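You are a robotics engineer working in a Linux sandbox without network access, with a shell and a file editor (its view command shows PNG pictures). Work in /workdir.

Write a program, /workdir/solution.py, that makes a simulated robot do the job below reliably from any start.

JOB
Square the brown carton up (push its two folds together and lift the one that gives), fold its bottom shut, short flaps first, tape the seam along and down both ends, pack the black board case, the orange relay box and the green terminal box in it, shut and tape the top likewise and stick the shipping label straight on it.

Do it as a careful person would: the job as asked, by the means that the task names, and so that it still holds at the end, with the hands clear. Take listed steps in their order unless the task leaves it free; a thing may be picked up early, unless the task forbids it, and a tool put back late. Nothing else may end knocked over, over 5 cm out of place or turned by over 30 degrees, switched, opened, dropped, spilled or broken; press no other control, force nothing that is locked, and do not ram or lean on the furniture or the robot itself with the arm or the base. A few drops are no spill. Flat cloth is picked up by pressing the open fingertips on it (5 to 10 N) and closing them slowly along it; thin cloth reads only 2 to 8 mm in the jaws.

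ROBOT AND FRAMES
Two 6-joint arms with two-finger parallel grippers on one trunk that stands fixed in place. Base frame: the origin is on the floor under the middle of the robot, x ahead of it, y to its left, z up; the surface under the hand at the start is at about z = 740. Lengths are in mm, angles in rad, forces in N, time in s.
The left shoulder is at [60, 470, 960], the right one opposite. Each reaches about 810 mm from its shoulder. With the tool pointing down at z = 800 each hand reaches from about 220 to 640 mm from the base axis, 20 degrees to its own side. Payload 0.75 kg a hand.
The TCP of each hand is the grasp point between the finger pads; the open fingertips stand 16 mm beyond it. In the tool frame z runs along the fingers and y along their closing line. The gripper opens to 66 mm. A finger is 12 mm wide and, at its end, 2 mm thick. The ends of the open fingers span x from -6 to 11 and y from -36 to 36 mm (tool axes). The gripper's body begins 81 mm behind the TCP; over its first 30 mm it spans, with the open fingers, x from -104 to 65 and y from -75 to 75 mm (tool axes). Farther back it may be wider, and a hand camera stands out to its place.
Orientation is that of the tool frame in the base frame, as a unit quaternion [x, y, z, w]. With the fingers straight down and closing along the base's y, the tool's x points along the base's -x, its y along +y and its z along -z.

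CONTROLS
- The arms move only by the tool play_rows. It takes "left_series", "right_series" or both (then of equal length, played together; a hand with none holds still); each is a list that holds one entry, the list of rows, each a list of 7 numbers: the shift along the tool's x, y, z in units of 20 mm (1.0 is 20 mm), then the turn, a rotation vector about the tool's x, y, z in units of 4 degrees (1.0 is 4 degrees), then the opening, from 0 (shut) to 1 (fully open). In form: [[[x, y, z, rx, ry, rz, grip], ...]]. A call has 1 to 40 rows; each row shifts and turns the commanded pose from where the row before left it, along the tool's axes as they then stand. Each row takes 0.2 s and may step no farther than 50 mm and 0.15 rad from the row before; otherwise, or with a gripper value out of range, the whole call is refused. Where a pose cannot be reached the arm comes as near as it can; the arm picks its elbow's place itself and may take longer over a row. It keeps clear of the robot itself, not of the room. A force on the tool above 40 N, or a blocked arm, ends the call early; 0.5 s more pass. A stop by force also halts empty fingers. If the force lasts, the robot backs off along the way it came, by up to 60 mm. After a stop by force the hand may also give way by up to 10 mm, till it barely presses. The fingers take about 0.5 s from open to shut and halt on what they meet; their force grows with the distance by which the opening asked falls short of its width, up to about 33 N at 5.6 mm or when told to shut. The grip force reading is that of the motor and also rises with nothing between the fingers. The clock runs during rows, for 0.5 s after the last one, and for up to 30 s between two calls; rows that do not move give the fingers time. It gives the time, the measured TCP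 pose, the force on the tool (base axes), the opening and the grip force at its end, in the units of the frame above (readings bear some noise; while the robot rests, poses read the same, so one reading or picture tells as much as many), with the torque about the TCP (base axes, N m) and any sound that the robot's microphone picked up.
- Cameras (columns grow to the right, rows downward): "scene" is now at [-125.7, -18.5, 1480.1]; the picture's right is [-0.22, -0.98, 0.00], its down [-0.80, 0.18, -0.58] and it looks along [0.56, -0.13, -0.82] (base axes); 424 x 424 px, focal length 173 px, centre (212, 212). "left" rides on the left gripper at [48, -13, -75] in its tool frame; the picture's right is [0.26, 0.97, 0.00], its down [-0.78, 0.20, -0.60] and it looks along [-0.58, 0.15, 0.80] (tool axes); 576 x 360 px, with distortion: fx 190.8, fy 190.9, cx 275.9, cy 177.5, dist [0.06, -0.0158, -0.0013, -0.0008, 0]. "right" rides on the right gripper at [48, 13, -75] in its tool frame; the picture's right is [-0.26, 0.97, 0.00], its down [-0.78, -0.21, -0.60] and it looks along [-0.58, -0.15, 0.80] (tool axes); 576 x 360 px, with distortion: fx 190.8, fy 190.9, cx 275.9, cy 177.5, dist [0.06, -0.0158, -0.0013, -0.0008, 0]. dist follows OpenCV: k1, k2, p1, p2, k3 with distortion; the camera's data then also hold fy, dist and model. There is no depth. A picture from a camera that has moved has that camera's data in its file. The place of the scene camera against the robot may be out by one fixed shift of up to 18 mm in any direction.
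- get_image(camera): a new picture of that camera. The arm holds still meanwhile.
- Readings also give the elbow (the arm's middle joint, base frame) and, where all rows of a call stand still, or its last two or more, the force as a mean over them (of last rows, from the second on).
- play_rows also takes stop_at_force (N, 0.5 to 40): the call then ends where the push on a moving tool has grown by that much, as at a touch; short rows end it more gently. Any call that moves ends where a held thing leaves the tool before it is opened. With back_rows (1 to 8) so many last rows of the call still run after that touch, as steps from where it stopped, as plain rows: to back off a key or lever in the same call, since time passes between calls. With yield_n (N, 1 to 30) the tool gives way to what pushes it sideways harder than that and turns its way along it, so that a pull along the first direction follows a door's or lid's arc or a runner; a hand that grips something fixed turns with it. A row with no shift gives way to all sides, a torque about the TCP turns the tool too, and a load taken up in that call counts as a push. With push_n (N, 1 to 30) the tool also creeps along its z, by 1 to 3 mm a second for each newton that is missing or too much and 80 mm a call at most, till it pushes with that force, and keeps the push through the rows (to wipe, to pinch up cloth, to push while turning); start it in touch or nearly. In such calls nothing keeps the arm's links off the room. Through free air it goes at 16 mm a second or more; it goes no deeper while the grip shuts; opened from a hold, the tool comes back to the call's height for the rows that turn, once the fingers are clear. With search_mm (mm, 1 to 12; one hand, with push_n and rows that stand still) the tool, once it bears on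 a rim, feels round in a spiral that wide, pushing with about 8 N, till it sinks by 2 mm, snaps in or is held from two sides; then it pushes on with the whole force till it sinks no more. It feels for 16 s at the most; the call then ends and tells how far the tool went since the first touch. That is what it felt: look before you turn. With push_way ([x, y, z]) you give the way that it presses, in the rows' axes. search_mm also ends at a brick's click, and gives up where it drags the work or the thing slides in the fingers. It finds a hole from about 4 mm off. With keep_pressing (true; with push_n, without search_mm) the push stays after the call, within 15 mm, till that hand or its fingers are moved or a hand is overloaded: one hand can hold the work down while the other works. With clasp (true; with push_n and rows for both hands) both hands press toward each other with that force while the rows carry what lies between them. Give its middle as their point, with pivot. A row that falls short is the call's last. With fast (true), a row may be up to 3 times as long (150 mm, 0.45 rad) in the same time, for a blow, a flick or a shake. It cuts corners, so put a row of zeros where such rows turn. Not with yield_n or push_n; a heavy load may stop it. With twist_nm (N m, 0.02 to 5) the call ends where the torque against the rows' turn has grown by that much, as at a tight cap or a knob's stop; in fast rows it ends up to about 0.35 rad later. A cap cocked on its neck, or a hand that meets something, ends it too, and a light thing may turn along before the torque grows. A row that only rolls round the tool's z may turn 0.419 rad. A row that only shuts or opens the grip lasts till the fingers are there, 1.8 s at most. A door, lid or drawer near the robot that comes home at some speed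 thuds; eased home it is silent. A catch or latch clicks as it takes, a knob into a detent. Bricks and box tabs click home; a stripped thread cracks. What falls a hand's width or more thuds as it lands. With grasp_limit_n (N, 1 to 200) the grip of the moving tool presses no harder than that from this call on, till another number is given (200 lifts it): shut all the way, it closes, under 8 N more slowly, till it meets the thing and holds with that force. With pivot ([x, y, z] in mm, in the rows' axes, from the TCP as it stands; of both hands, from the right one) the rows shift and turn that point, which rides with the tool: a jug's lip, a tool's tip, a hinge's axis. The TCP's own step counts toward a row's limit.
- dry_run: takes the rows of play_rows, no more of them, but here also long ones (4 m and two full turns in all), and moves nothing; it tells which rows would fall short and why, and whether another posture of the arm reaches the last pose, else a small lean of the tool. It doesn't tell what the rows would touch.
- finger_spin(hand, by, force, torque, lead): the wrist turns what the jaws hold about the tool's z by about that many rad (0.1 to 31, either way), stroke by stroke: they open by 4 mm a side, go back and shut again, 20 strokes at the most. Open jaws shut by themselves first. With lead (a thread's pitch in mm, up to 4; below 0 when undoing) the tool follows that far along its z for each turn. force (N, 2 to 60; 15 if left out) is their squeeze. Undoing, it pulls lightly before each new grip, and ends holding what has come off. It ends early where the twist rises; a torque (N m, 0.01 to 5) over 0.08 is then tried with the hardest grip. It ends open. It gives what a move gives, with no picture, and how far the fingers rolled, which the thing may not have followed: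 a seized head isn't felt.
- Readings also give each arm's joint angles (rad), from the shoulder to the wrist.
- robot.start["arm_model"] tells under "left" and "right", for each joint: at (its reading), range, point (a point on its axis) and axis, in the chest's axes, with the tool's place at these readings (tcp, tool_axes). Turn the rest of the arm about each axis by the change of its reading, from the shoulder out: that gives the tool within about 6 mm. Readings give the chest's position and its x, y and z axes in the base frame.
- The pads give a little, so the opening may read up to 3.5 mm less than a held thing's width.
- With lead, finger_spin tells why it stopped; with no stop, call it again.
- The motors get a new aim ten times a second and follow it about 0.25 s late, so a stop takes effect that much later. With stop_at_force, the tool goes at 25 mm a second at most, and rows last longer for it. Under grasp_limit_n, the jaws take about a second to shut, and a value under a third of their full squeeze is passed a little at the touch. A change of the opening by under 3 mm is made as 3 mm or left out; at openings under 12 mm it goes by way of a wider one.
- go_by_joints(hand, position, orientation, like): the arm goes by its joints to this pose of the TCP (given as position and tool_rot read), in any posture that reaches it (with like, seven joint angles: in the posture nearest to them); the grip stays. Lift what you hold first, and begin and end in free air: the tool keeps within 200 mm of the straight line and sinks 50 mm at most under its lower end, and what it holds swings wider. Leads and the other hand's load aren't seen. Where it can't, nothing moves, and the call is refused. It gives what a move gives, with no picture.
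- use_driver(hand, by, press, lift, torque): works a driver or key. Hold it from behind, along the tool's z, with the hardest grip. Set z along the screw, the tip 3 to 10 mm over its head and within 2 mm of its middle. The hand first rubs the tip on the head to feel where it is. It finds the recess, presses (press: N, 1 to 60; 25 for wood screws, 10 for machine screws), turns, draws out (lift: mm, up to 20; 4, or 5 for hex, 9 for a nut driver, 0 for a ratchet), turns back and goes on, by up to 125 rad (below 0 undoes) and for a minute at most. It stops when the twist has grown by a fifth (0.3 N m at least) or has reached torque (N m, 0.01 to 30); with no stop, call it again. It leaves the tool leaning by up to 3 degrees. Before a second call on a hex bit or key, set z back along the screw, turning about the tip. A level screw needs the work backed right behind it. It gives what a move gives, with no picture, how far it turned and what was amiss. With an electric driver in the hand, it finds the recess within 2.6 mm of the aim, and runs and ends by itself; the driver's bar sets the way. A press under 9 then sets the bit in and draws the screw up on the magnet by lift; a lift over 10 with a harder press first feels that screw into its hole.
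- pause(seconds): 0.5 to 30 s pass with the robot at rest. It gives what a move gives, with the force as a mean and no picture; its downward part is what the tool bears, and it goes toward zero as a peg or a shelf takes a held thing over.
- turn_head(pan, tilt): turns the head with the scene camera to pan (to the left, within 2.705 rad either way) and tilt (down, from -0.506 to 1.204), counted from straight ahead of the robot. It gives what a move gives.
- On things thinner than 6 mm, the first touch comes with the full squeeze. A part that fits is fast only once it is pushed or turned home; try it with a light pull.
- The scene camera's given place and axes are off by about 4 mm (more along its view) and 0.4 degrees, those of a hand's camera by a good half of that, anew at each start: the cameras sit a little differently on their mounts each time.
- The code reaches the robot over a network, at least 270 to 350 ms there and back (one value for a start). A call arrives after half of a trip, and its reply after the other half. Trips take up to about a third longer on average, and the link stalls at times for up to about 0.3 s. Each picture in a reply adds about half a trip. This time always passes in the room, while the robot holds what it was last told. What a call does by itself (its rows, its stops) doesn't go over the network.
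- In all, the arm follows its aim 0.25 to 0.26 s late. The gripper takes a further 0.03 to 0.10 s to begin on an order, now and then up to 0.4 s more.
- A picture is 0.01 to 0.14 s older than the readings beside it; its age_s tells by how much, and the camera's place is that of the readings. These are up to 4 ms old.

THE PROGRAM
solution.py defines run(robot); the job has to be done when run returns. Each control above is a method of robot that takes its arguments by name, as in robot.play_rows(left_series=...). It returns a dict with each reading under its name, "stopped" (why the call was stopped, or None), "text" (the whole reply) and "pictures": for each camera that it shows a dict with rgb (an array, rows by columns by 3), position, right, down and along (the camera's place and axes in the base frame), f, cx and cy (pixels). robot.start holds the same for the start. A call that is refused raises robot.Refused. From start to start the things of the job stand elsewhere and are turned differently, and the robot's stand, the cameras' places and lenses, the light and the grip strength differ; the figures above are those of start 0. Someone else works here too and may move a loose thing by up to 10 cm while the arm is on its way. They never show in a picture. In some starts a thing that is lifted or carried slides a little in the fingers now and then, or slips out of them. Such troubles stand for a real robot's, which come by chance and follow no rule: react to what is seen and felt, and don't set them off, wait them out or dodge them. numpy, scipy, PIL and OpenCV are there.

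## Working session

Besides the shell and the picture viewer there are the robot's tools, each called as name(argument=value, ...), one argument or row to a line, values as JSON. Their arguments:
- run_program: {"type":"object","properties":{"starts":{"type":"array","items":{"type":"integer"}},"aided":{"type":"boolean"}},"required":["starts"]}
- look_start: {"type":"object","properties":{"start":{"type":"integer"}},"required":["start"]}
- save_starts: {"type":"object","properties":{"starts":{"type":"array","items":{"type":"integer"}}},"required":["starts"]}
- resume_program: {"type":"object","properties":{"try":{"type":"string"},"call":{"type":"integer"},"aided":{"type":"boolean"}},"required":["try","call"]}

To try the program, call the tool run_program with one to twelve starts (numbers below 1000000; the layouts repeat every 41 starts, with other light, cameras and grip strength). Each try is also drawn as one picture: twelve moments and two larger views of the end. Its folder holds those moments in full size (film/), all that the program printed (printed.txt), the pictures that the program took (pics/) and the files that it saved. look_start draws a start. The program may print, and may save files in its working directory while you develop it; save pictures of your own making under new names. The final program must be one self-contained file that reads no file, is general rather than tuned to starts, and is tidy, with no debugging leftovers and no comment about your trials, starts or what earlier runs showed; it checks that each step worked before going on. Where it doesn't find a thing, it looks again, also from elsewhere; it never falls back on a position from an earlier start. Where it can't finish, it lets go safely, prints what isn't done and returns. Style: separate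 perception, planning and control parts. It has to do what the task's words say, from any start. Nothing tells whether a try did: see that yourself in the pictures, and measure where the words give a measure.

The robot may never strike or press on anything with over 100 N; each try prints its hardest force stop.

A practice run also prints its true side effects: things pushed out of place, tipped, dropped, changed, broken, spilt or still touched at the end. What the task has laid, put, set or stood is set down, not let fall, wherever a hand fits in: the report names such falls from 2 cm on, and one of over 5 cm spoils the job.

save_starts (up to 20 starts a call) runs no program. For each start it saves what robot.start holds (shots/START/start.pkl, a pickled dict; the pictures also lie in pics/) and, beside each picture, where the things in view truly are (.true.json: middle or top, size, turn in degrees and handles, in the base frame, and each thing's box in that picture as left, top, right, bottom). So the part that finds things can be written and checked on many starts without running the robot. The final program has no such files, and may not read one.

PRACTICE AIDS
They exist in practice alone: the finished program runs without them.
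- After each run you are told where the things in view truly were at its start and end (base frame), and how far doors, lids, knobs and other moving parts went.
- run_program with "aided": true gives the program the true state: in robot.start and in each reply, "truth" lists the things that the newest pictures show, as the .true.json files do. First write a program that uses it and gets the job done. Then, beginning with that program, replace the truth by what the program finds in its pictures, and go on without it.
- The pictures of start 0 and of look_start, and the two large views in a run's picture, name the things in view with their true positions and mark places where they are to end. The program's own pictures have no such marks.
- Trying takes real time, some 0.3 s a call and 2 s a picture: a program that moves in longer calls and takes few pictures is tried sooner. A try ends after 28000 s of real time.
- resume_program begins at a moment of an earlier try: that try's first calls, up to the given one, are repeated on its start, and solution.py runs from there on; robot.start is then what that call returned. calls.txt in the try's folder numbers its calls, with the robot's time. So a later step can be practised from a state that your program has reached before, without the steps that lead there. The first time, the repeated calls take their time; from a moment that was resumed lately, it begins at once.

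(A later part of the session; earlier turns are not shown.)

```bash
cd /workdir && cat src/control.py src/hands.py src/body.py src/eyes.py
```

```text
# ---------------------------------------------------------------- control: the soft arms
SAG = np.radians(vec(0, 0.15, 0.125, 0.42, 0.1, 0))         # rad a joint gives per N m of the arm's weight
DRAG = np.radians(vec(0.09, 0.15, 0.35, 0.18, 0.2, 0.22))   # rad a joint trails its aim, by friction
LOAD_DRAG = np.radians(vec(0, 0.088, 0, 0, 0, 0))           # and that much more per N m
GIVE = np.radians(vec(0.75, 0.22, 0.14, 0.55, 0.3, 0))      # rad a joint gives per N m of a push


class Arm:
    """One arm: where it truly is, and what must be commanded to bring it to a true pose."""

    def __init__(self, hand, reading):
        self.hand = hand
        self.zero = np.zeros(6)        # the true joint angles less the read ones
        self.trim = np.zeros(6)        # the learnt rest of the tracking error
        self.read(reading)
        self.opening = min(OPEN, self.gap)
        self.stand()

    def read(self, reading):
        self.q_read = np.delete(np.array(reading[self.hand + "_joint angles"], float), 2)
        self.gap = reading[self.hand + "_finger_gap"]

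    def stand(self):
        """Take the place where the arm stands for its goal; what the robot aims at is then only roughly known."""
        self.goal, self.push = self.q, NO_PUSH
        self.heading = np.zeros(6)     # the way each joint last went
        self.aim, self.exact = tool_pose(self.hand, self.q_read), False

    def calibrate(self, zero):
        self.goal, self.zero = self.goal + zero - self.zero, zero

    @property
    def q(self):
        return self.q_read + self.zero

    @property
    def pose(self):
        return tool_pose(self.hand, self.q)

    @property
    def target(self):
        return tool_pose(self.hand, self.goal)

    def holds(self, width):
        return max(width / 3, width - 5) < self.gap < width + 5

    def command(self, q, push):
        """Take q as the next goal, pushing with that force there, and give the pose to command for it."""
        self.heading = np.clip(self.heading + (q - self.goal) / np.radians(0.15), -1, 1)
        self.goal, self.push = q, push
        torques = weight_torques(self.hand, q)
        lead = (DRAG + LOAD_DRAG * np.abs(torques)) * self.heading - SAG * torques - self.trim
        lead += GIVE * joint_torques(self.hand, q, [(5, self.target @ (12 * Z), push)])
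        return tool_pose(self.hand, q - self.zero + lead)

    def learn(self):
        """Take the present miss into the trim, so that the next command makes it good."""
        miss = self.q - self.goal
        large = np.abs(miss) > np.radians(0.07)
        self.trim = np.clip(self.trim + miss * large, -0.06, 0.06)
        self.heading = np.where(large, -np.sign(miss), self.heading)


class Rig:
    """Both arms and the cameras."""

    def __init__(self, robot):
        self.robot = robot
        self.arms = {hand: Arm(hand, robot.start) for hand in HANDS}
        self.mounts = dict.fromkeys(HANDS + ("scene",), Pose())     # a camera's true pose in the frame given for it

    def call(self, name, **arguments):
        try:
            reply = getattr(self.robot, name)(**arguments)
        except self.robot.Refused as refusal:
            raise Trouble(f"{name} was refused: {refusal}") from None
        if "left_position" in reply:
            for arm in self.arms.values():
                arm.read(reply)
        if reply.get("stopped") or "short by" in reply["text"]:
            for hand, arm in self.arms.items():
                if hand + "_series" in arguments or arguments.get("hand") == hand:
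                    arm.stand()
            raise Trouble(f"a move ended early: {reply.get('stopped') or 'it was out of reach'}")
        return reply

    def look(self, camera):
        return View(self.call("get_image", camera=camera)["pictures"][camera], self.mounts[camera], self.arms.get(camera))

    def play(self, paths, rest=0):
        """Run equally long lists of (joint angles, opening, push), easing into the end, and rest for some rows."""
        aims = [[(self.arms[hand].command(q, push), opening) for q, opening, push in path] for hand, path in paths.items()]
        arms, steps, rows = [self.arms[hand] for hand in paths], list(zip(*aims)), {hand: [] for hand in paths}
        for step in steps:
            size = np.max([vec(*arm.aim.gap(pose)) / (48, 8.2) for arm, (pose, _) in zip(arms, step)])
            shares = [1 / left for left in range(int(size) + 1, 0, -1)]
            if step is steps[-1]:
                shares[-1:] = [0.55, 0.67] * int(size > 0.03) + [1] * (1 + rest)
            for arm, (pose, opening) in zip(arms, step):
                for share in shares:
                    via = arm.aim.toward(pose, share)
                    shift = arm.aim.inv() @ via
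                    rows[arm.hand].append(np.r_[shift.p / 20, np.degrees(rotvec(shift.R)) / 4, opening / OPEN].round(9).tolist())
                    arm.aim, arm.opening = via, opening
        for first in range(0, len(rows[arms[0].hand]), 40):
            self.call("play_rows", **{hand + "_series": [series[first:first + 40]] for hand, series in rows.items()})

    def move(self, left=None, right=None, pace=20, turn=5, rest=0, settle=False, holds=None):
        """Go in straight lines through waypoints, at most pace mm and turn degrees a row.

        A waypoint is a pose, an opening, a force to push with, or a tuple of these. Then the hands may settle;
        and holds is the width of what the right hand, or else the left one, has to have in its fingers."""
        ways, paths = {}, {}
        for arm, way in zip(self.arms.values(), (left, right)):
            if way is not None:
                now = (arm.target, arm.opening, arm.push)
                ways[arm.hand], paths[arm.hand] = [now] + waypoints(way, *now), [(arm.goal,)]
        for i in range(max(map(len, ways.values())) - 1):
            legs = {hand: (way[min(i, len(way) - 1)], way[min(i + 1, len(way) - 1)]) for hand, way in ways.items()}
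            count = 1 + int(np.max([vec(*a[0].gap(b[0]), np.linalg.norm(b[2] - a[2])) / (pace, turn, 3)
                                    for a, b in legs.values()]) - 1e-3)
            for hand, ((start, _, before), (end, opening, push)) in legs.items():
                for share in np.arange(1, count + 1) / count:
                    q = solve_arm(hand, start.toward(end, share), paths[hand][-1][0])
                    if joint_room(q) < 0:
                        raise Trouble(f"the {hand} arm cannot reach {end.p.round()}")
                    paths[hand].append((q, opening, before + share * (push - before)))
        self.play({hand: path[1:] for hand, path in paths.items()}, rest)
        if settle:
            self.settle(*ways)
        holder = self.arms[list(ways)[-1]]
        if holds and not holder.holds(holds):
            raise Trouble(f"the {holder.hand} fingers read {holder.gap:.0f} mm instead of {holds:.0f} mm")

    def settle(self, *hands):
        """Make good what the soft joints fall short of the goal; only in free air."""
        for _ in range(3):
            off = [arm for arm in map(self.arms.get, hands) if (vec(*arm.pose.gap(arm.target)) > (1.5, 0.75)).any()]
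            for arm in off:
                arm.learn()
            if off:
                self.play({arm.hand: [(arm.goal, arm.opening, arm.push)] for arm in off})

    def swing(self, hand, way, rest=0):
        """Go by the joints through a list of joint angles; rows cannot pass a straight wrist."""
        arm = self.arms[hand]
        arm.trim = np.zeros(6)
        self.play({hand: [(q, arm.opening, NO_PUSH) for a, b in zip([arm.goal] + way, way)
                          for q in np.linspace(a, b, int(np.abs((b - a) * JOINT_PACE).max()) + 2)[1:]]}, rest)

    def jump(self, hand, q):
        """Go to nearby joint angles by the robot's own way; after that, its aim is known exactly."""
        arm = self.arms[hand]
        moved = copy.copy(arm)
        aim = moved.command(q, NO_PUSH)
        self.call("go_by_joints", hand=hand, position=aim.p.tolist(), orientation=Rotation.from_matrix(aim.R).as_quat().tolist(),
                  like=np.insert(q - arm.zero, 2, 0).tolist())
        arm.goal, arm.heading, arm.push, arm.aim, arm.exact = q, moved.heading, NO_PUSH, aim, True
# ---------------------------------------------------------------- control: moving through the room
LOW_THINGS = block((200, -1500, 600), (1100, 600, BENCH + 60))          # what may lie on the bench unseen
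FAR_THINGS = block((600, -1500, 600), (1100, 600, BENCH + 270))         # and stand at its back


class Hands:
    """Takes the arms through plans, and through free air to where those begin."""

    def __init__(self, rig, world):
        self.rig, self.world, self.arms = rig, world, rig.arms

    def obstacles(self, hand):
        other = self.arms["left" if hand == "right" else "right"]
        return (FURNITURE + [LOW_THINGS, self.world.map.leaflet if self.world.map else FAR_THINGS] + self.world.blocks()
                + arm_blocks(other.hand, other.goal, other.gap) + self.world.load(other.hand, other.target))

    def travel(self, hand, q, margin=25, rest=0):
        arm, blocks = self.arms[hand], self.obstacles(hand)
        skin = np.vstack([hand_points(arm.gap)] + [points_on([item]) for item in self.world.load(hand, Pose())])
        if arm.goal[4] * q[4] < 0:
            self.rig.swing(hand, find_route(hand, arm.goal, hub(arm.goal), skin, blocks, margin))
            self.rig.jump(hand, hub(q))
        self.rig.swing(hand, find_route(hand, arm.goal, q, skin, blocks, margin), rest)

    def park(self, *hands):
        for arm in map(self.arms.get, hands):
            if not np.allclose(arm.goal, PARK, atol=0.1):
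                self.travel(arm.hand, PARK, 40)
            if not arm.exact:
                self.rig.jump(arm.hand, PARK + 0.05 * np.eye(6)[4])

    def approach(self, plan, hands=HANDS):
        """Bring the hands to where a plan begins, in postures that last through it."""
        hands = [hand for hand in hands if course(plan[:1], hand)]
        for hand in hands:
            (path, room), opening = follow_plan(hand, plan), course(plan, hand)[0][1]
            if room <= 0:
                raise Trouble(f"the {hand} arm cannot reach all the way")
            if hand not in self.world.loads and opening != self.arms[hand].opening:
                self.rig.move(**{hand: opening})
            self.travel(hand, path[0])
        self.rig.settle(*hands)

    def perform(self, plan):
        for stage in plan:
            self.rig.move(**stage)

    def run(self, plan):
        self.approach(plan)
        self.perform(plan[1:])

    def point_camera(self, hand, points, eye):
        """Show some points to a free hand's camera, from near that eye; whether that can be done."""
        q = viewpoint(hand, self.arms[hand].goal, points, eye, self.obstacles(hand))
        if q is not None:
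            self.rig.move(**{hand: OPEN})
            self.travel(hand, q, rest=1)
        return q is not None

    def back_off(self, hand, mm=60):
        """Stop pushing, open the fingers a little if they hold something, and draw the hand back."""
        arm = self.arms[hand]
        if arm.gap > arm.opening + 1:
            self.rig.move(**{hand: (arm.gap + 27, NO_PUSH)}, rest=1)
        self.world.loads.pop(hand, None)
        ways = ([arm.target.backed(15 * share), arm.target.backed(mm * share).shifted(mm * (1 - share) * Z)] for share in (1, 0.5, 0))
        way, _ = choose(ways, lambda way: joint_room(solve_arm(hand, way[-1], arm.goal)), 0.02)
        self.rig.move(**{hand: [(way[0], NO_PUSH), way[1]]}, pace=10)
# ---------------------------------------------------------------- models: the robot's body
OPEN = 66.0                                    # the gripper's widest opening
FINGER_POINTS = np.vstack([lattice((-back, fore, 2), (0, thick, 2), (z, z, 1)) for z, back, fore, thick in
                           ((16, 4, 8, 2), (-4, 11, 15, 8), (-24, 18, 22, 14), (-45, 25, 30, 20), (-68, 25, 28, 24))])
PALM_POINTS = np.vstack([lattice((-20, 20, 2), (-75, 75, 7), (-81, -105, 2)),        # the fingers' rail
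                         lattice((45, 68, 2), (-28, 28, 3), (-72, -95, 2)),          # the camera
                         lattice((-104, -40, 3), (-25, 25, 2), (-90, -150, 3)),      # the bracket behind
                         lattice((-32, 32, 2), (-32, 32, 2), (-130, -220, 4))])      # the wrist
HAND_BLOCKS = [block((-20, -75, -105), (68, 75, -78)), block((-104, -32, -225), (32, 32, -90))]
CAMERA = {hand: Pose((48, 13 * s, -75), axes(vec(-0.58, -0.15 * s, 0.8), x=vec(-0.26 * s, 0.97, 0)))
          for hand, s in SENSE.items()}


def hand_points(opening):
    """Points on the hand's skin, in the tool frame."""
    finger = FINGER_POINTS + opening / 2 * Y
    return np.vstack([PALM_POINTS, finger, finger * vec(1, -1, 1)])


def finger_blocks(tool, opening):
    return [(tool @ Pose((2, side * (opening / 2 + thick / 2), z)), vec(wide, thick / 2 + 1, long)) for side in (-1, 1)
            for z, long, wide, thick in ((6, 11, 12, 8), (-17, 12, 19, 16), (-55, 26, 27, 28))]


def arm_blocks(hand, q, opening):
    """Blocks that hold a whole arm."""
    elbow, wrist, tool = arm_chain(hand, q)
    blocks = finger_blocks(tool, opening) + [(tool @ pose, half) for pose, half in HAND_BLOCKS]
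    for a, b in ((SHOULDER[hand], elbow), (elbow, wrist)):
        blocks.append((Pose((a + b) / 2, axes(b - a, x=vec(0.6, 0.7, 0.1))), vec(38, 38, np.linalg.norm(b - a) / 2 + 20)))
    return blocks
# ---------------------------------------------------------------- control: looking
THINGS = (FEEDER, GUN) + BOXES


class Eyes:
    """Takes pictures and keeps what is known of the bench up to date with them."""

    def __init__(self, rig, world):
        self.rig, self.world = rig, world

    def seeing(self, view, *wanted):
        """The view, knowing that the arms and all known things but the wanted ones may stand in its way."""
        view = copy.copy(view)
        view.hidden = self.world.blocks(*wanted)
        for hand, arm in self.rig.arms.items():
            view.hidden += finger_blocks(arm.pose, arm.gap) if hand == view.camera else arm_blocks(hand, arm.q, arm.gap)
            view.hidden += self.world.load(hand, arm.pose, *wanted)
        return view

    def views(self, cameras, *wanted):
        return [self.seeing(self.rig.look(camera), *wanted) for camera in cameras]

    def flat_carton(self, view):
        """Search a view of the whole bench for the flat carton."""
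        carton, likeness = search_carton(self.seeing(view, Carton), Carton(np.zeros(3)), *WHOLE_BENCH, np.arange(-180, 0, 8.0))
        if likeness > 0.55:
            self.world.carton = carton
        return likeness > 0.55

    def calibrate(self, views):
        """Learn the joints' zeros and the cameras' mounts from views of the flat carton, and which way round that lies."""
        parts, flat, agreements = calibrate(views, self.world.carton)
        close = [view for view in views if view.camera != "scene"]
        if slot_darkness(close, other_way_round(flat)) > slot_darkness(close, flat):
            parts, flat, agreements = calibrate(views, other_way_round(flat))
        if np.percentile(agreements, 15) < 0.5:
            raise Trouble("the views of the flat carton do not agree")
        for camera, (zero, self.rig.mounts[camera]) in parts.items():
            if camera in HANDS:
                self.rig.arms[camera].calibrate(zero)
        self.world.carton = flat

    def bench(self):
        self.world.map = BenchMap(*self.views(["scene"]), points_on(self.world.blocks(Carton)))

    def carton(self, view, guesses, give=5.0):
        """Find the carton in a view, near one of the states that it may be in."""
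        view = self.seeing(view, Carton)

        def starts():
            yield from guesses
            for guess in guesses:
                yield search_carton(view, guess, guess.place[:2], NEARBY, guess.place[2] + np.arange(-48, 49, 8))[0]

        (carton, _), agree = choose((fit_carton([view], start, give) for start in starts()), lambda fit: fit[1], 0.7)
        if agree > 0.5:
            self.world.carton = carton
        return agree > 0.5

    def thing(self, view, shape):
        """Find a thing on the bench in a view: near where it was, else anywhere."""
        view, last, bench = self.seeing(view, shape), self.world.places.get(shape), self.world.map
        regions = BENCH_PARTS if last is None else [(last.p[:2], NEARBY)] + BENCH_PARTS
        finds = (search_thing(view, shape, *region) for region in regions)
        found, likeness = choose((find for find in finds if not bench or bench.free(find[0].p[None]) > -10), lambda find: find[1], 0.77)
        if likeness > 0.72:
            fitted, agree = fit_thing([view], shape, found[0])
            self.world.places[shape] = fitted if agree > 0.5 else found[0]
        return likeness > 0.72

    def closely(self, shape, hand):
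        """Whether a hand's camera shows a thing about where it was; it is then known more exactly."""
        pose, agree = fit_thing(self.views([hand], shape), shape, self.world.places[shape])
        if agree > 0.55:
            self.world.places[shape] = pose
        return agree > 0.55

    def gun_grip(self):
        """The right tool's pose on the gun in its fingers."""
        own = self.rig.look("right").coarse()
        grip, agree = fit_gun_grip(self.views(["scene", "left"], GUN) + [own], self.rig.arms["right"].pose, self.world.loads["right"][1])
        if agree > 0.35:
            self.world.loads["right"] = GUN, grip
        return self.world.loads["right"][1]

    def share(self, camera, points, paint, *wanted):
        return share_of(self.views([camera], *wanted), points, paint)
```

```bash
cd /workdir && cat src/plan.py src/dev.py
```

```text
# ---------------------------------------------------------------- planning: room for the arms
FURNITURE = [block((200, -1500, 600), (1100, 600, BENCH)), block((-200, -640, 770), (180, 640, 835))]      # bench, robot's stand
PARK = vec(-0.1, -0.55, 1.5, 0, 1.5, 0)        # a posture that leaves the bench in the scene camera's view
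JOINT_PACE = vec(16, 16, 14, 9, 9, 8)          # rows per rad
WRISTS = vec(0, 0, 0, 0, 1, 0), vec(0, 0, 0, np.pi, -1, np.pi)     # bent the usual way, and the other way


class Trouble(Exception):
    """Something did not work."""


def choose(options, merit, enough):
    """The first option whose merit is enough, else the one with the most; and that merit.

    The merit may yield several terms, of which the least counts."""
    best, most = None, -np.inf
    for option in options:
        terms, least = merit(option), np.inf
        for term in terms if isinstance(terms, types.GeneratorType) else [terms]:
            least = min(least, term)
            if least <= most:
                break
        else:
            best, most = option, least
        if most >= enough:
            break
    return best, most


def distances(points, blocks):
    """How far each point is from each block; below zero inside it."""
    R, p, half = (np.array(part) for part in zip(*((pose.R, pose.p, half) for pose, half in blocks)))
    beyond = np.abs((points[None] - p[:, None]) @ R) - half[:, None]
    return np.linalg.norm(np.maximum(beyond, 0), axis=2) + np.minimum(beyond.max(2), 0)


def clearances(hand, q, skin, blocks):
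    """How far each block is from the forearm and from the skin, which are points in the tool frame."""
    elbow, wrist, tool = arm_chain(hand, q)
    points = np.vstack([tool @ skin, np.linspace(elbow, wrist, 7)])
    return (distances(points, blocks) - np.r_[np.zeros(len(skin)), np.full(7, 38.0)]).min(1)


def between(a, b, mm, degrees):
    """Poses from just after a up to b, no farther apart than that."""
    count = int(np.max(vec(*a.gap(b)) / (mm, degrees))) + 1
    return [a.toward(b, k / count) for k in range(1, count + 1)]


def posture(hand, pose, wrist=WRISTS[0]):
    """The joint angles for a pose with the wrist bent that way, or None."""
    q = solve_arm(hand, pose, wrist)
    if q is not None:
        if q[4] * wrist[4] < 0:
            q[3:] = q[3] + np.pi, -q[4], q[5] + np.pi
        q[[3, 5]] = wrap(q[[3, 5]], 2 * np.pi)
    return q


def ease(q):
    """How far (rad) a posture is from the joints' ends, from a straight wrist and from meeting the robot's body."""
    if q is None:
        return -1.0
    wrist = _ry(q[1]) @ vec(ELBOW_OFFSET + FOREARM * np.sin(q[2]), 0, UPPER_ARM + FOREARM * np.cos(q[2]))
    return min(joint_room(q), abs(q[4]) - 0.1, (np.hypot(wrist[0], max(0, wrist[2] - 60)) - 135) / 200)


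def follow(hand, poses):
    """Joint angles along a list of poses, with the wrist bent the usual way if that will do; and their least ease."""
    fine = [pose for a, b in zip(poses, poses[1:]) for pose in between(a, b, 40, 8)]

    def path(wrist):
        qs = [posture(hand, poses[0], wrist)]
        for pose in fine:
            if ease(qs[-1]) > 0:
                qs.append(solve_arm(hand, pose, qs[-1]))
        return qs

    usual, other = ((qs, min(map(ease, qs))) for qs in map(path, WRISTS))
    return other if usual[1] < min(0.15, other[1] - 0.02) else usual


def hub(q):
    """A posture high above the bench, with the wrist bent a little the same way as in q."""
    return vec(-0.1, -0.4, 1.9, 0, 0.4 * np.sign(q[4]), 0)


def find_route(hand, start, end, skin, blocks, margin=25.0):
    """Joint angles to go through from start to end, clear of the blocks; nearer only close to either end."""
    near = [(clearances(hand, q, skin, blocks) - 3, tool_pose(hand, q).p) for q in (start, end)]
    random = np.random.default_rng(1)

    def clear(a, b):
        for q in random.permutation(np.linspace(a, b, int(np.abs((b - a) * JOINT_PACE).max() * 1.5) + 2)):
            need = np.minimum(*(least + 0.1 * np.linalg.norm(tool_pose(hand, q).p - p) for least, p in near))
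            if (clearances(hand, q, skin, blocks) < np.minimum(need, margin)).any():
                return False
        return True

    def nearby(q, spread):
        for _ in range(30):
            pose = tool_pose(hand, q + random.normal(size=6) * random.uniform(0, spread)).backed(random.uniform(0, 100))
            via = solve_arm(hand, pose.shifted(random.uniform(0, 200) * Z), q)
            if ease(via) > 0.15 and via[4] * end[4] > 0:
                return via
        return q

    def length(way):
        return np.linalg.norm(np.diff([start] + way, axis=0) * JOINT_PACE, axis=1).sum()

    if clear(start, end):
        return [end]
    ways = [[nearby(start + random.uniform() * (end - start), 0.3), end] for _ in range(80)]
    ways += [[nearby(start, 0.2), nearby(end, 0.2), end] for _ in range(250)]
    ways += [[nearby(start, 0.1), hub(end), nearby(end, 0.1), end] for _ in range(60)]
    for way in sorted(ways, key=length):
        if all(clear(a, b) for a, b in zip([start] + way, way)):
            return way
    raise Trouble(f"there is no clear way for the {hand} arm")


def in_sight(hand, tool, points, opening=OPEN):
    """Which points a hand's camera sees past its own fingers."""
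    camera = tool @ CAMERA[hand]
    c = camera.inv() @ points
    framed = (np.abs(c[:, 0]) < 1.2 * c[:, 2]) & (np.abs(c[:, 1]) < 0.8 * c[:, 2])
    return framed & ~rays_hit(finger_blocks(tool, opening), camera.p, points, 1)


def viewpoint(hand, start, points, eye, blocks):
    """A posture, clear of the blocks, whose camera shows the points from near that eye; None if there is none."""
    random, best = np.random.default_rng(3), (np.inf, None)
    for spread in np.linspace(0, 110, 1500):
        offset = random.normal(size=3) * spread
        sight = unit(points.mean(0) - eye - offset) + random.normal(size=3) * 0.25
        tool = Pose(eye + offset, axes(sight, x=random.normal(size=3))) @ CAMERA[hand].inv()
        q = posture(hand, tool)
        cost = np.linalg.norm(offset) + 2 * np.abs((q - start) * JOINT_PACE).max() if ease(q) > 0.15 else np.inf
        if cost < best[0]:
            cost += 400 * (1 - in_sight(hand, tool, points).mean())
            if cost < best[0] and clearances(hand, q, hand_points(OPEN), blocks).min() > 30:
                best = (cost, q)
    return best[1]


def calibration_postures(hand, flat, blocks, count=8):
    """A tour of postures from which the flat carton tells most about the joints' zeros and the camera's mount."""
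    base = resting(*flat.place) @ Pose(WIDTH / 2 * X)
    rim = base @ np.vstack([lattice((-185, 185, 7), (-124, 124, 2), (8, 8, 1)), lattice((-185, 185, 2), (-80, 80, 4), (8, 8, 1))])
    across = np.array([base.R[:, 1]] * 14 + [base.R[:, 0]] * 8)
    random, options = np.random.default_rng(2), []

    def information(q, seen):
        def pixels(x, points):
            camera = tool_pose(hand, q + x[:6] * ZERO_SPREAD) @ CAMERA[hand] @ small_pose(x[6:] * MOUNT_SPREAD)
            c = camera.inv() @ points[seen]
            return 190 * c[:, :2] / c[:, 2:]

        at = pixels(np.zeros(12), rim)
        normal = pixels(np.zeros(12), rim + across) - at
        normal /= np.linalg.norm(normal, axis=1)[:, None]
        slopes = np.array([((pixels(1e-3 * e, rim) - at) * normal).sum(1) for e in np.eye(12)]) / 1e-3
        return slopes @ slopes.T

    for _ in range(8000):
        eye = base.p + random.uniform((-220, -300, 170), (150, 420, 380))
        sight = base.p + random.normal(size=3) * vec(50, 50, 0) - eye
        tool = Pose(eye, axes(sight, x=random.normal(size=3))) @ CAMERA[hand].inv()
        q = posture(hand, tool)
        if len(options) < 150 and ease(q) > 0.25 and abs(q[3]) < 2 and abs(q[5]) < 2.5:
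            seen = in_sight(hand, tool, rim)
            if seen.sum() >= 13 and clearances(hand, q, hand_points(OPEN), blocks).min() > 50:
                options.append((q, information(q, seen)))
    if len(options) < count:
        raise Trouble(f"the {hand} hand cannot look at the carton")
    known, chosen, tour = np.eye(12), [], [PARK]
    for _ in range(count):
        q, gain = options.pop(int(np.argmax([np.linalg.slogdet(known + gain)[1] for _, gain in options])))
        known, chosen = known + gain, chosen + [q]
    while chosen:
        tour.append(chosen.pop(int(np.argmin([np.abs((q - tour[-1]) * JOINT_PACE).max() for q in chosen]))))
    return tour[1:]


def waypoints(way, pose=None, opening=None, push=None):
    """A hand's part of a stage, spelt out as (pose, opening, push); what a waypoint leaves out stays as it was."""
    spelt = []
    for point in [] if way is None else way if isinstance(way, list) else [way]:
        for item in point if isinstance(point, tuple) else (point,):
            if isinstance(item, Pose):
                pose = item
            elif np.ndim(item):
                push = item
            else:
                opening = float(np.clip(item, 0, OPEN))
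        spelt.append((pose, opening, push))
    return spelt


def course(plan, hand):
    """The poses that a plan takes a hand through, each with its opening."""
    spelt = [(None, OPEN, None)]
    for stage in plan:
        spelt += waypoints(stage.get(hand), *spelt[-1])
    return [(pose, opening) for pose, opening, _ in spelt if pose is not None]


def follow_plan(hand, plan):
    return follow(hand, [pose for pose, _ in course(plan, hand)])


def ease_of(plan):
    return min(follow_plan(hand, plan)[1] for hand in HANDS if course(plan, hand))


def sweep(plan, load=np.zeros((0, 3))):
    """The points that the hands pass in a plan, with a load in the right one."""
    cloud = []
    for hand in HANDS:
        way = course(plan, hand)
        for (a, _), (b, opening) in zip(way[:1] + way, way):
            skin = np.vstack([hand_points(opening)] + [load] * (hand == "right"))
            cloud += [pose @ skin for pose in between(a, b, 30, 12)]
    return np.vstack(cloud)
# ---------------------------------------------------------------- dev only
import pickle, glob, os, io, time, traceback, builtins
np.set_printoptions(precision=1,suppress=True,linewidth=200)
SHAPES={s.name:s for s in THINGS+(LABEL,)}
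TRUE_NAME={GUN:'blue tape gun'}
class _P(pickle.Pickler):
    def persistent_id(s,o):
        if isinstance(o,Shape): return ('shape',o.name)
        if isinstance(o,type) and o.__name__ in ('Pose','Carton','Arm','BenchMap','Layout','World'): return ('class',o.__name__)
class _U(pickle.Unpickler):
    def persistent_load(s,k): return SHAPES[k[1]] if k[0]=='shape' else globals()[k[1]]
def dumps(o): f=io.BytesIO(); _P(f,4).dump(o); return f.getvalue()
def loads(b): return _U(io.BytesIO(b)).load()
def snapshot(job,full=True):
    rest={k:v for k,v in job.__dict__.items() if k not in ('rig','eyes','hands','world','left','right') and not callable(v) and (full or k!='layout')}
    return dumps(({h:a.__dict__ for h,a in job.rig.arms.items()},job.rig.mounts,job.world,rest))
def restore(job,b):
    arms,job.rig.mounts,world,rest=loads(b)
    for h in HANDS: job.rig.arms[h].__dict__.update(arms[h])
    job.world.__dict__.update(world.__dict__); job.__dict__.update(rest)
    if job.layout: job.layout.world=job.world
def run_dir(run):
    ds=glob.glob('/workdir/runs/*'); num=lambda d:int(os.path.basename(d).split('_')[0])
    if '_' in run and not run.startswith('_'): a,b=run.split('_'); return [d for d in ds if num(d)==int(a) and d.endswith('_start'+b.replace('start',''))][0]
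    if run.startswith('_'): ds=[d for d in ds if d.endswith('_start'+run[1:])]
    elif run!='last': ds=[d for d in ds if num(d)==int(run)]
    return max(ds,key=num)
def records(run,upto=10**9):
    """all records of a run, with those of the runs it was resumed from"""
    f=open(run_dir(run)+'/calls.pkl','rb')
    try:
        while 1:
            r=pickle.load(f)
            if r[0]=='parent': yield from records(r[2],min(upto,r[1]))
            elif r[1]>upto: return
            else: yield r
    except (EOFError,pickle.UnpicklingError): pass
LOG=None
def log(*a): builtins.print(*a,file=LOG,flush=True)
I_=lambda v:'('+' '.join('%.0f'%x for x in v)+')'
class Tap:
    def __init__(s,robot,start,old={},n=0):
        s.robot,s.start,s.old,s.n=robot,start,old,n; s.Refused=robot.Refused if robot else RuntimeError
        s.out=open('calls.pkl','wb') if robot else open(os.devnull,'wb'); s.warned=False; s.reply=None
    def put(s,*r): pickle.dump(r,s.out); s.out.flush()
    def __getattr__(s,name):
        def f(**kw):
            s.reply=None
            if s.n+1 in s.old:
                n0,k0,r=s.old.pop(s.n+1) if s.robot else s.old[s.n+1]
                if n0!=name or k0.get('camera')!=kw.get('camera'): raise SystemExit('replay: call %d is %s, was %s'%(s.n+1,name,n0))
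                for k in kw:
                    if not s.warned and k.endswith('series') and (k not in k0 or np.shape(kw[k])!=np.shape(k0[k]) or np.abs(np.array(kw[k])-k0[k]).max()>.02): log('! replay differs from call',s.n+1); s.warned=True
                kw=k0
            elif s.robot is None: raise SystemExit('end of record')
            else: r=getattr(s.robot,name)(**kw)
            s.n+=1; s.put('call',s.n,name,kw,r); s.reply=r
            return r
        return f
def true_carton(T,seen):
    A=[];B=[]
    for n,v in (('front bottom flap',-X),('front top flap',X),('back bottom flap',X),('back top flap',-X),('left wall',-Y),('back wall',-Y)):
        n='brown carton '+n
        if n in seen: A.append(v); B.append(T[n]['axis'])
    if 'brown carton' not in seen or len(A)<2 or np.linalg.matrix_rank(A)<2: return None
    R=Rotation.align_vectors(B,A)[0].as_matrix(); th=T['brown carton left wall']['now']; F=Pose(vec(*T['brown carton']['centre'])+1.6*R[:,2],R)
    return F,Pose(F@vec(75*np.cos(np.radians(th)),0,75*np.sin(np.radians(th))),R),th
def instrument(job,tap):
    rig,eyes,W=job.rig,job.eyes,job.world; T={}; said={}; S=dict(seen=set(),t=0)
    def state():
        o=''
        for n in sorted(S['seen']):
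            t=T[n]
            if 'now' in t and n not in('brown carton back wall','brown carton right wall') and abs(t['now']-said.get(n,0))>(1.5 if 'wall' in n else 3): said[n]=t['now']; o+=' '+''.join(w[0] for w in n.split()[2:-1]).upper()+('w=%.0f' if 'wall' in n else '=%.0f')%t['now']
            if 'now' not in t and 'centre' in t and 'yaw' in t:
                v=np.r_[t['centre'],t['yaw'],t.get('tilt',0)]
                if np.abs(v-said.get(n,0)).max()>2.5 and not (n=='blue tape gun' and 'right' in W.loads): o+=' |%s %s y%d t%s'%(n.split()[-1 if n[:2] in('br','sh','la') or 'gun' in n else 0],I_(t['centre']),t['yaw'],t.get('tilt')); said[n]=v
        return o
    call0=rig.call
    def call(name,**kw):
        targets={h:a.target for h,a in rig.arms.items()}
        try: return call0(name,**kw)
        finally:
            r=tap.reply
            if r:
                for t in r.get('truth') or []: T[t['name']]=t
                S['seen']={t['name'] for t in r.get('truth') or []}; S['t']=r.get('time_s',S['t'])
                extra=[l for l in r['text'].split('\n') if not l.startswith(('time_s','left_','right_','chest','head','left joints','right joints','stops so far','stopped in'))] if name!='get_image' else []
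                o='#%d'%tap.n+(' '+kw['camera'] if name=='get_image' else ' J' if name!='play_rows' else '')
                for h,a in rig.arms.items():
                    if h+'_series' in kw or kw.get('hand')==h:
                        m=a.pose; o+=' %s%s e%s%.0f'%(h[0].upper(),I_(m.p),I_(m.p-targets[h].p),m.gap(targets[h])[1])+(' F%s'%I_(r[h+'_wrist_force']) if a.push.any() or r['stopped'] else '')+(' g%.1f'%a.gap if a.gap>a.opening+.8 else '')
                log(('!' if extra or r['stopped'] else '')+o+state(),*[e[:160] for e in extra],(r['stopped'] or '')[:70])
    rig.call=call
    def told(name,args,r):
        if name in('carton','flat_carton','calibrate'):
            c=W.carton; o='' if c is None else '%s %s a%.0f %s'%({LYING:'ly',BOTTOM_UP:'bu',UPRIGHT:'up'}[c.stance],I_(c.place),c.angle,I_(c.upper)); t=true_carton(T,S['seen'])
            if t and c: F,B,th=t; o+=' err%s a%.0f'%(I_(np.r_[(c.pose.p-B.p),wrap(c.place[2]-place_of(B)[2])]),th)
            if name=='calibrate': o+=' '+' '.join(I_(10*np.degrees(a.zero)) for a in rig.arms.values())+I_(rig.mounts['scene'].p)
            return o
        if name in('thing','closely'):
            sh=[a for a in args if isinstance(a,Shape)][0]; p=W.places.get(sh); n=TRUE_NAME.get(sh,sh.name); o=sh.name.split()[0]
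            if p: o+=I_(place_of(p))
            if p and n in S['seen']: d=place_of(p)-vec(*T[n]['centre'][:2],T[n]['yaw']+90*(sh is FEEDER)); d[2]=wrap(d[2],sh.period); o+=' err'+I_(d)
            return o
        if name=='gun_grip': d=r.inv()@GUN_GRIP; return I_(d.p)+I_(np.degrees(rotvec(d.R)))
        if name=='bench': return 'near %.0f left %.0f leaflet %s'%(W.map.near,W.map.left,I_(W.map.leaflet[0].p))
        return ' '.join(a for a in args if isinstance(a,str))
    scores=[]
    def scored(name):
        g=globals()[name]; g=getattr(g,'plain',g)
        def w(*a,**k): r=g(*a,**k); scores.append('%s%.2f'%(name[0],r[1])); return r
        w.plain=g; globals()[name]=w
    for name in ('search','fit_carton','fit_thing','fit_gun_grip'): scored(name)
    def watch(name):
        g=getattr(eyes,name)
        def w(*a,**k):
            n0=tap.n; before=snapshot(job,False); t0=time.process_time(); scores.clear(); r=g(*a,**k)
            tap.put('eye',tap.n,name,n0,dumps(([x.camera if isinstance(x,View) else None if name=='calibrate' else x for x in a],k)),before,snapshot(job,False),bool(a) and isinstance(a[0],View))
            log('*%d %s'%(tap.n,name),told(name,a,r),'' if r is True or r is None or isinstance(r,Pose) else 'NO' if r is False or r is np.False_ else '' if r is np.True_ else np.round(r,2) if np.ndim(r)==0 and not isinstance(r,Carton) else '',*scores,'%.0fs'%(time.process_time()-t0) if time.process_time()-t0>2 else ''); return r
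        setattr(eyes,name,w)
    for name in vars(Eyes):
        if name not in('seeing','views') and not name.startswith('_'): watch(name)
    def say(*a): builtins.print(*a,'(#%d)'%tap.n); log('!',*a)
    globals()['print']=say; job.T,job.S=(lambda:T),(lambda:S)
    return S
def dev_run(robot,run=None,step=0,call=None,stop=None,tap=None):
    """run from the beginning of a step of an earlier try, replaying up to call"""
    global LOG
    LOG=open('log.txt','w') if robot else None
    state=None
    if run:
        old={}
        for r in records(run,call if call is not None else 10**9):
            if r[0]=='start': start=r[2]
            if r[0]=='step' and r[2]==step: n,state=r[1],r[3]; old={}; 
            if r[0]=='call' and state and (call is not None or robot is None): old[r[1]]=r[2:]
        tap=Tap(robot,start,old,n); tap.put('parent',n,run)
    else: tap=Tap(robot,robot.start); tap.put('start',0,robot.start)
    job=Job(tap); S=instrument(job,tap)
    if state: restore(job,state)
    steps=job.steps()
    def marked(i,what,f):
        first=[True]
        def w():
            if first: first.pop(); tap.put('step',tap.n,i,snapshot(job))
            log('@%d %s (#%d, %.0f s, cpu %.0f)'%(i,what,tap.n,S['t'],time.process_time()))
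            if i==stop: raise SystemExit
            try: f()
            except Trouble:
                log('! at',' < '.join('%s:%d'%(x.name,x.lineno) for x in traceback.extract_tb(__import__('sys').exc_info()[2])[::-1] if x.name not in('w','call'))[:170]); raise
            if i==1: log('* layout',*(I_(getattr(job.layout,k)) for k in('flat','work','pack')))
        return what,w
    job.steps=lambda:[marked(i,*s) for i,s in enumerate(steps)][step:]
    try: globals().get('experiment',Job.run)(job)
    except SystemExit as e: log('! exit',e)
    except Exception: log('!',traceback.format_exc()); raise
    log('@end (#%d, %.0f s, cpu %.0f)'%(tap.n,S['t'],time.process_time()))
    return job
```

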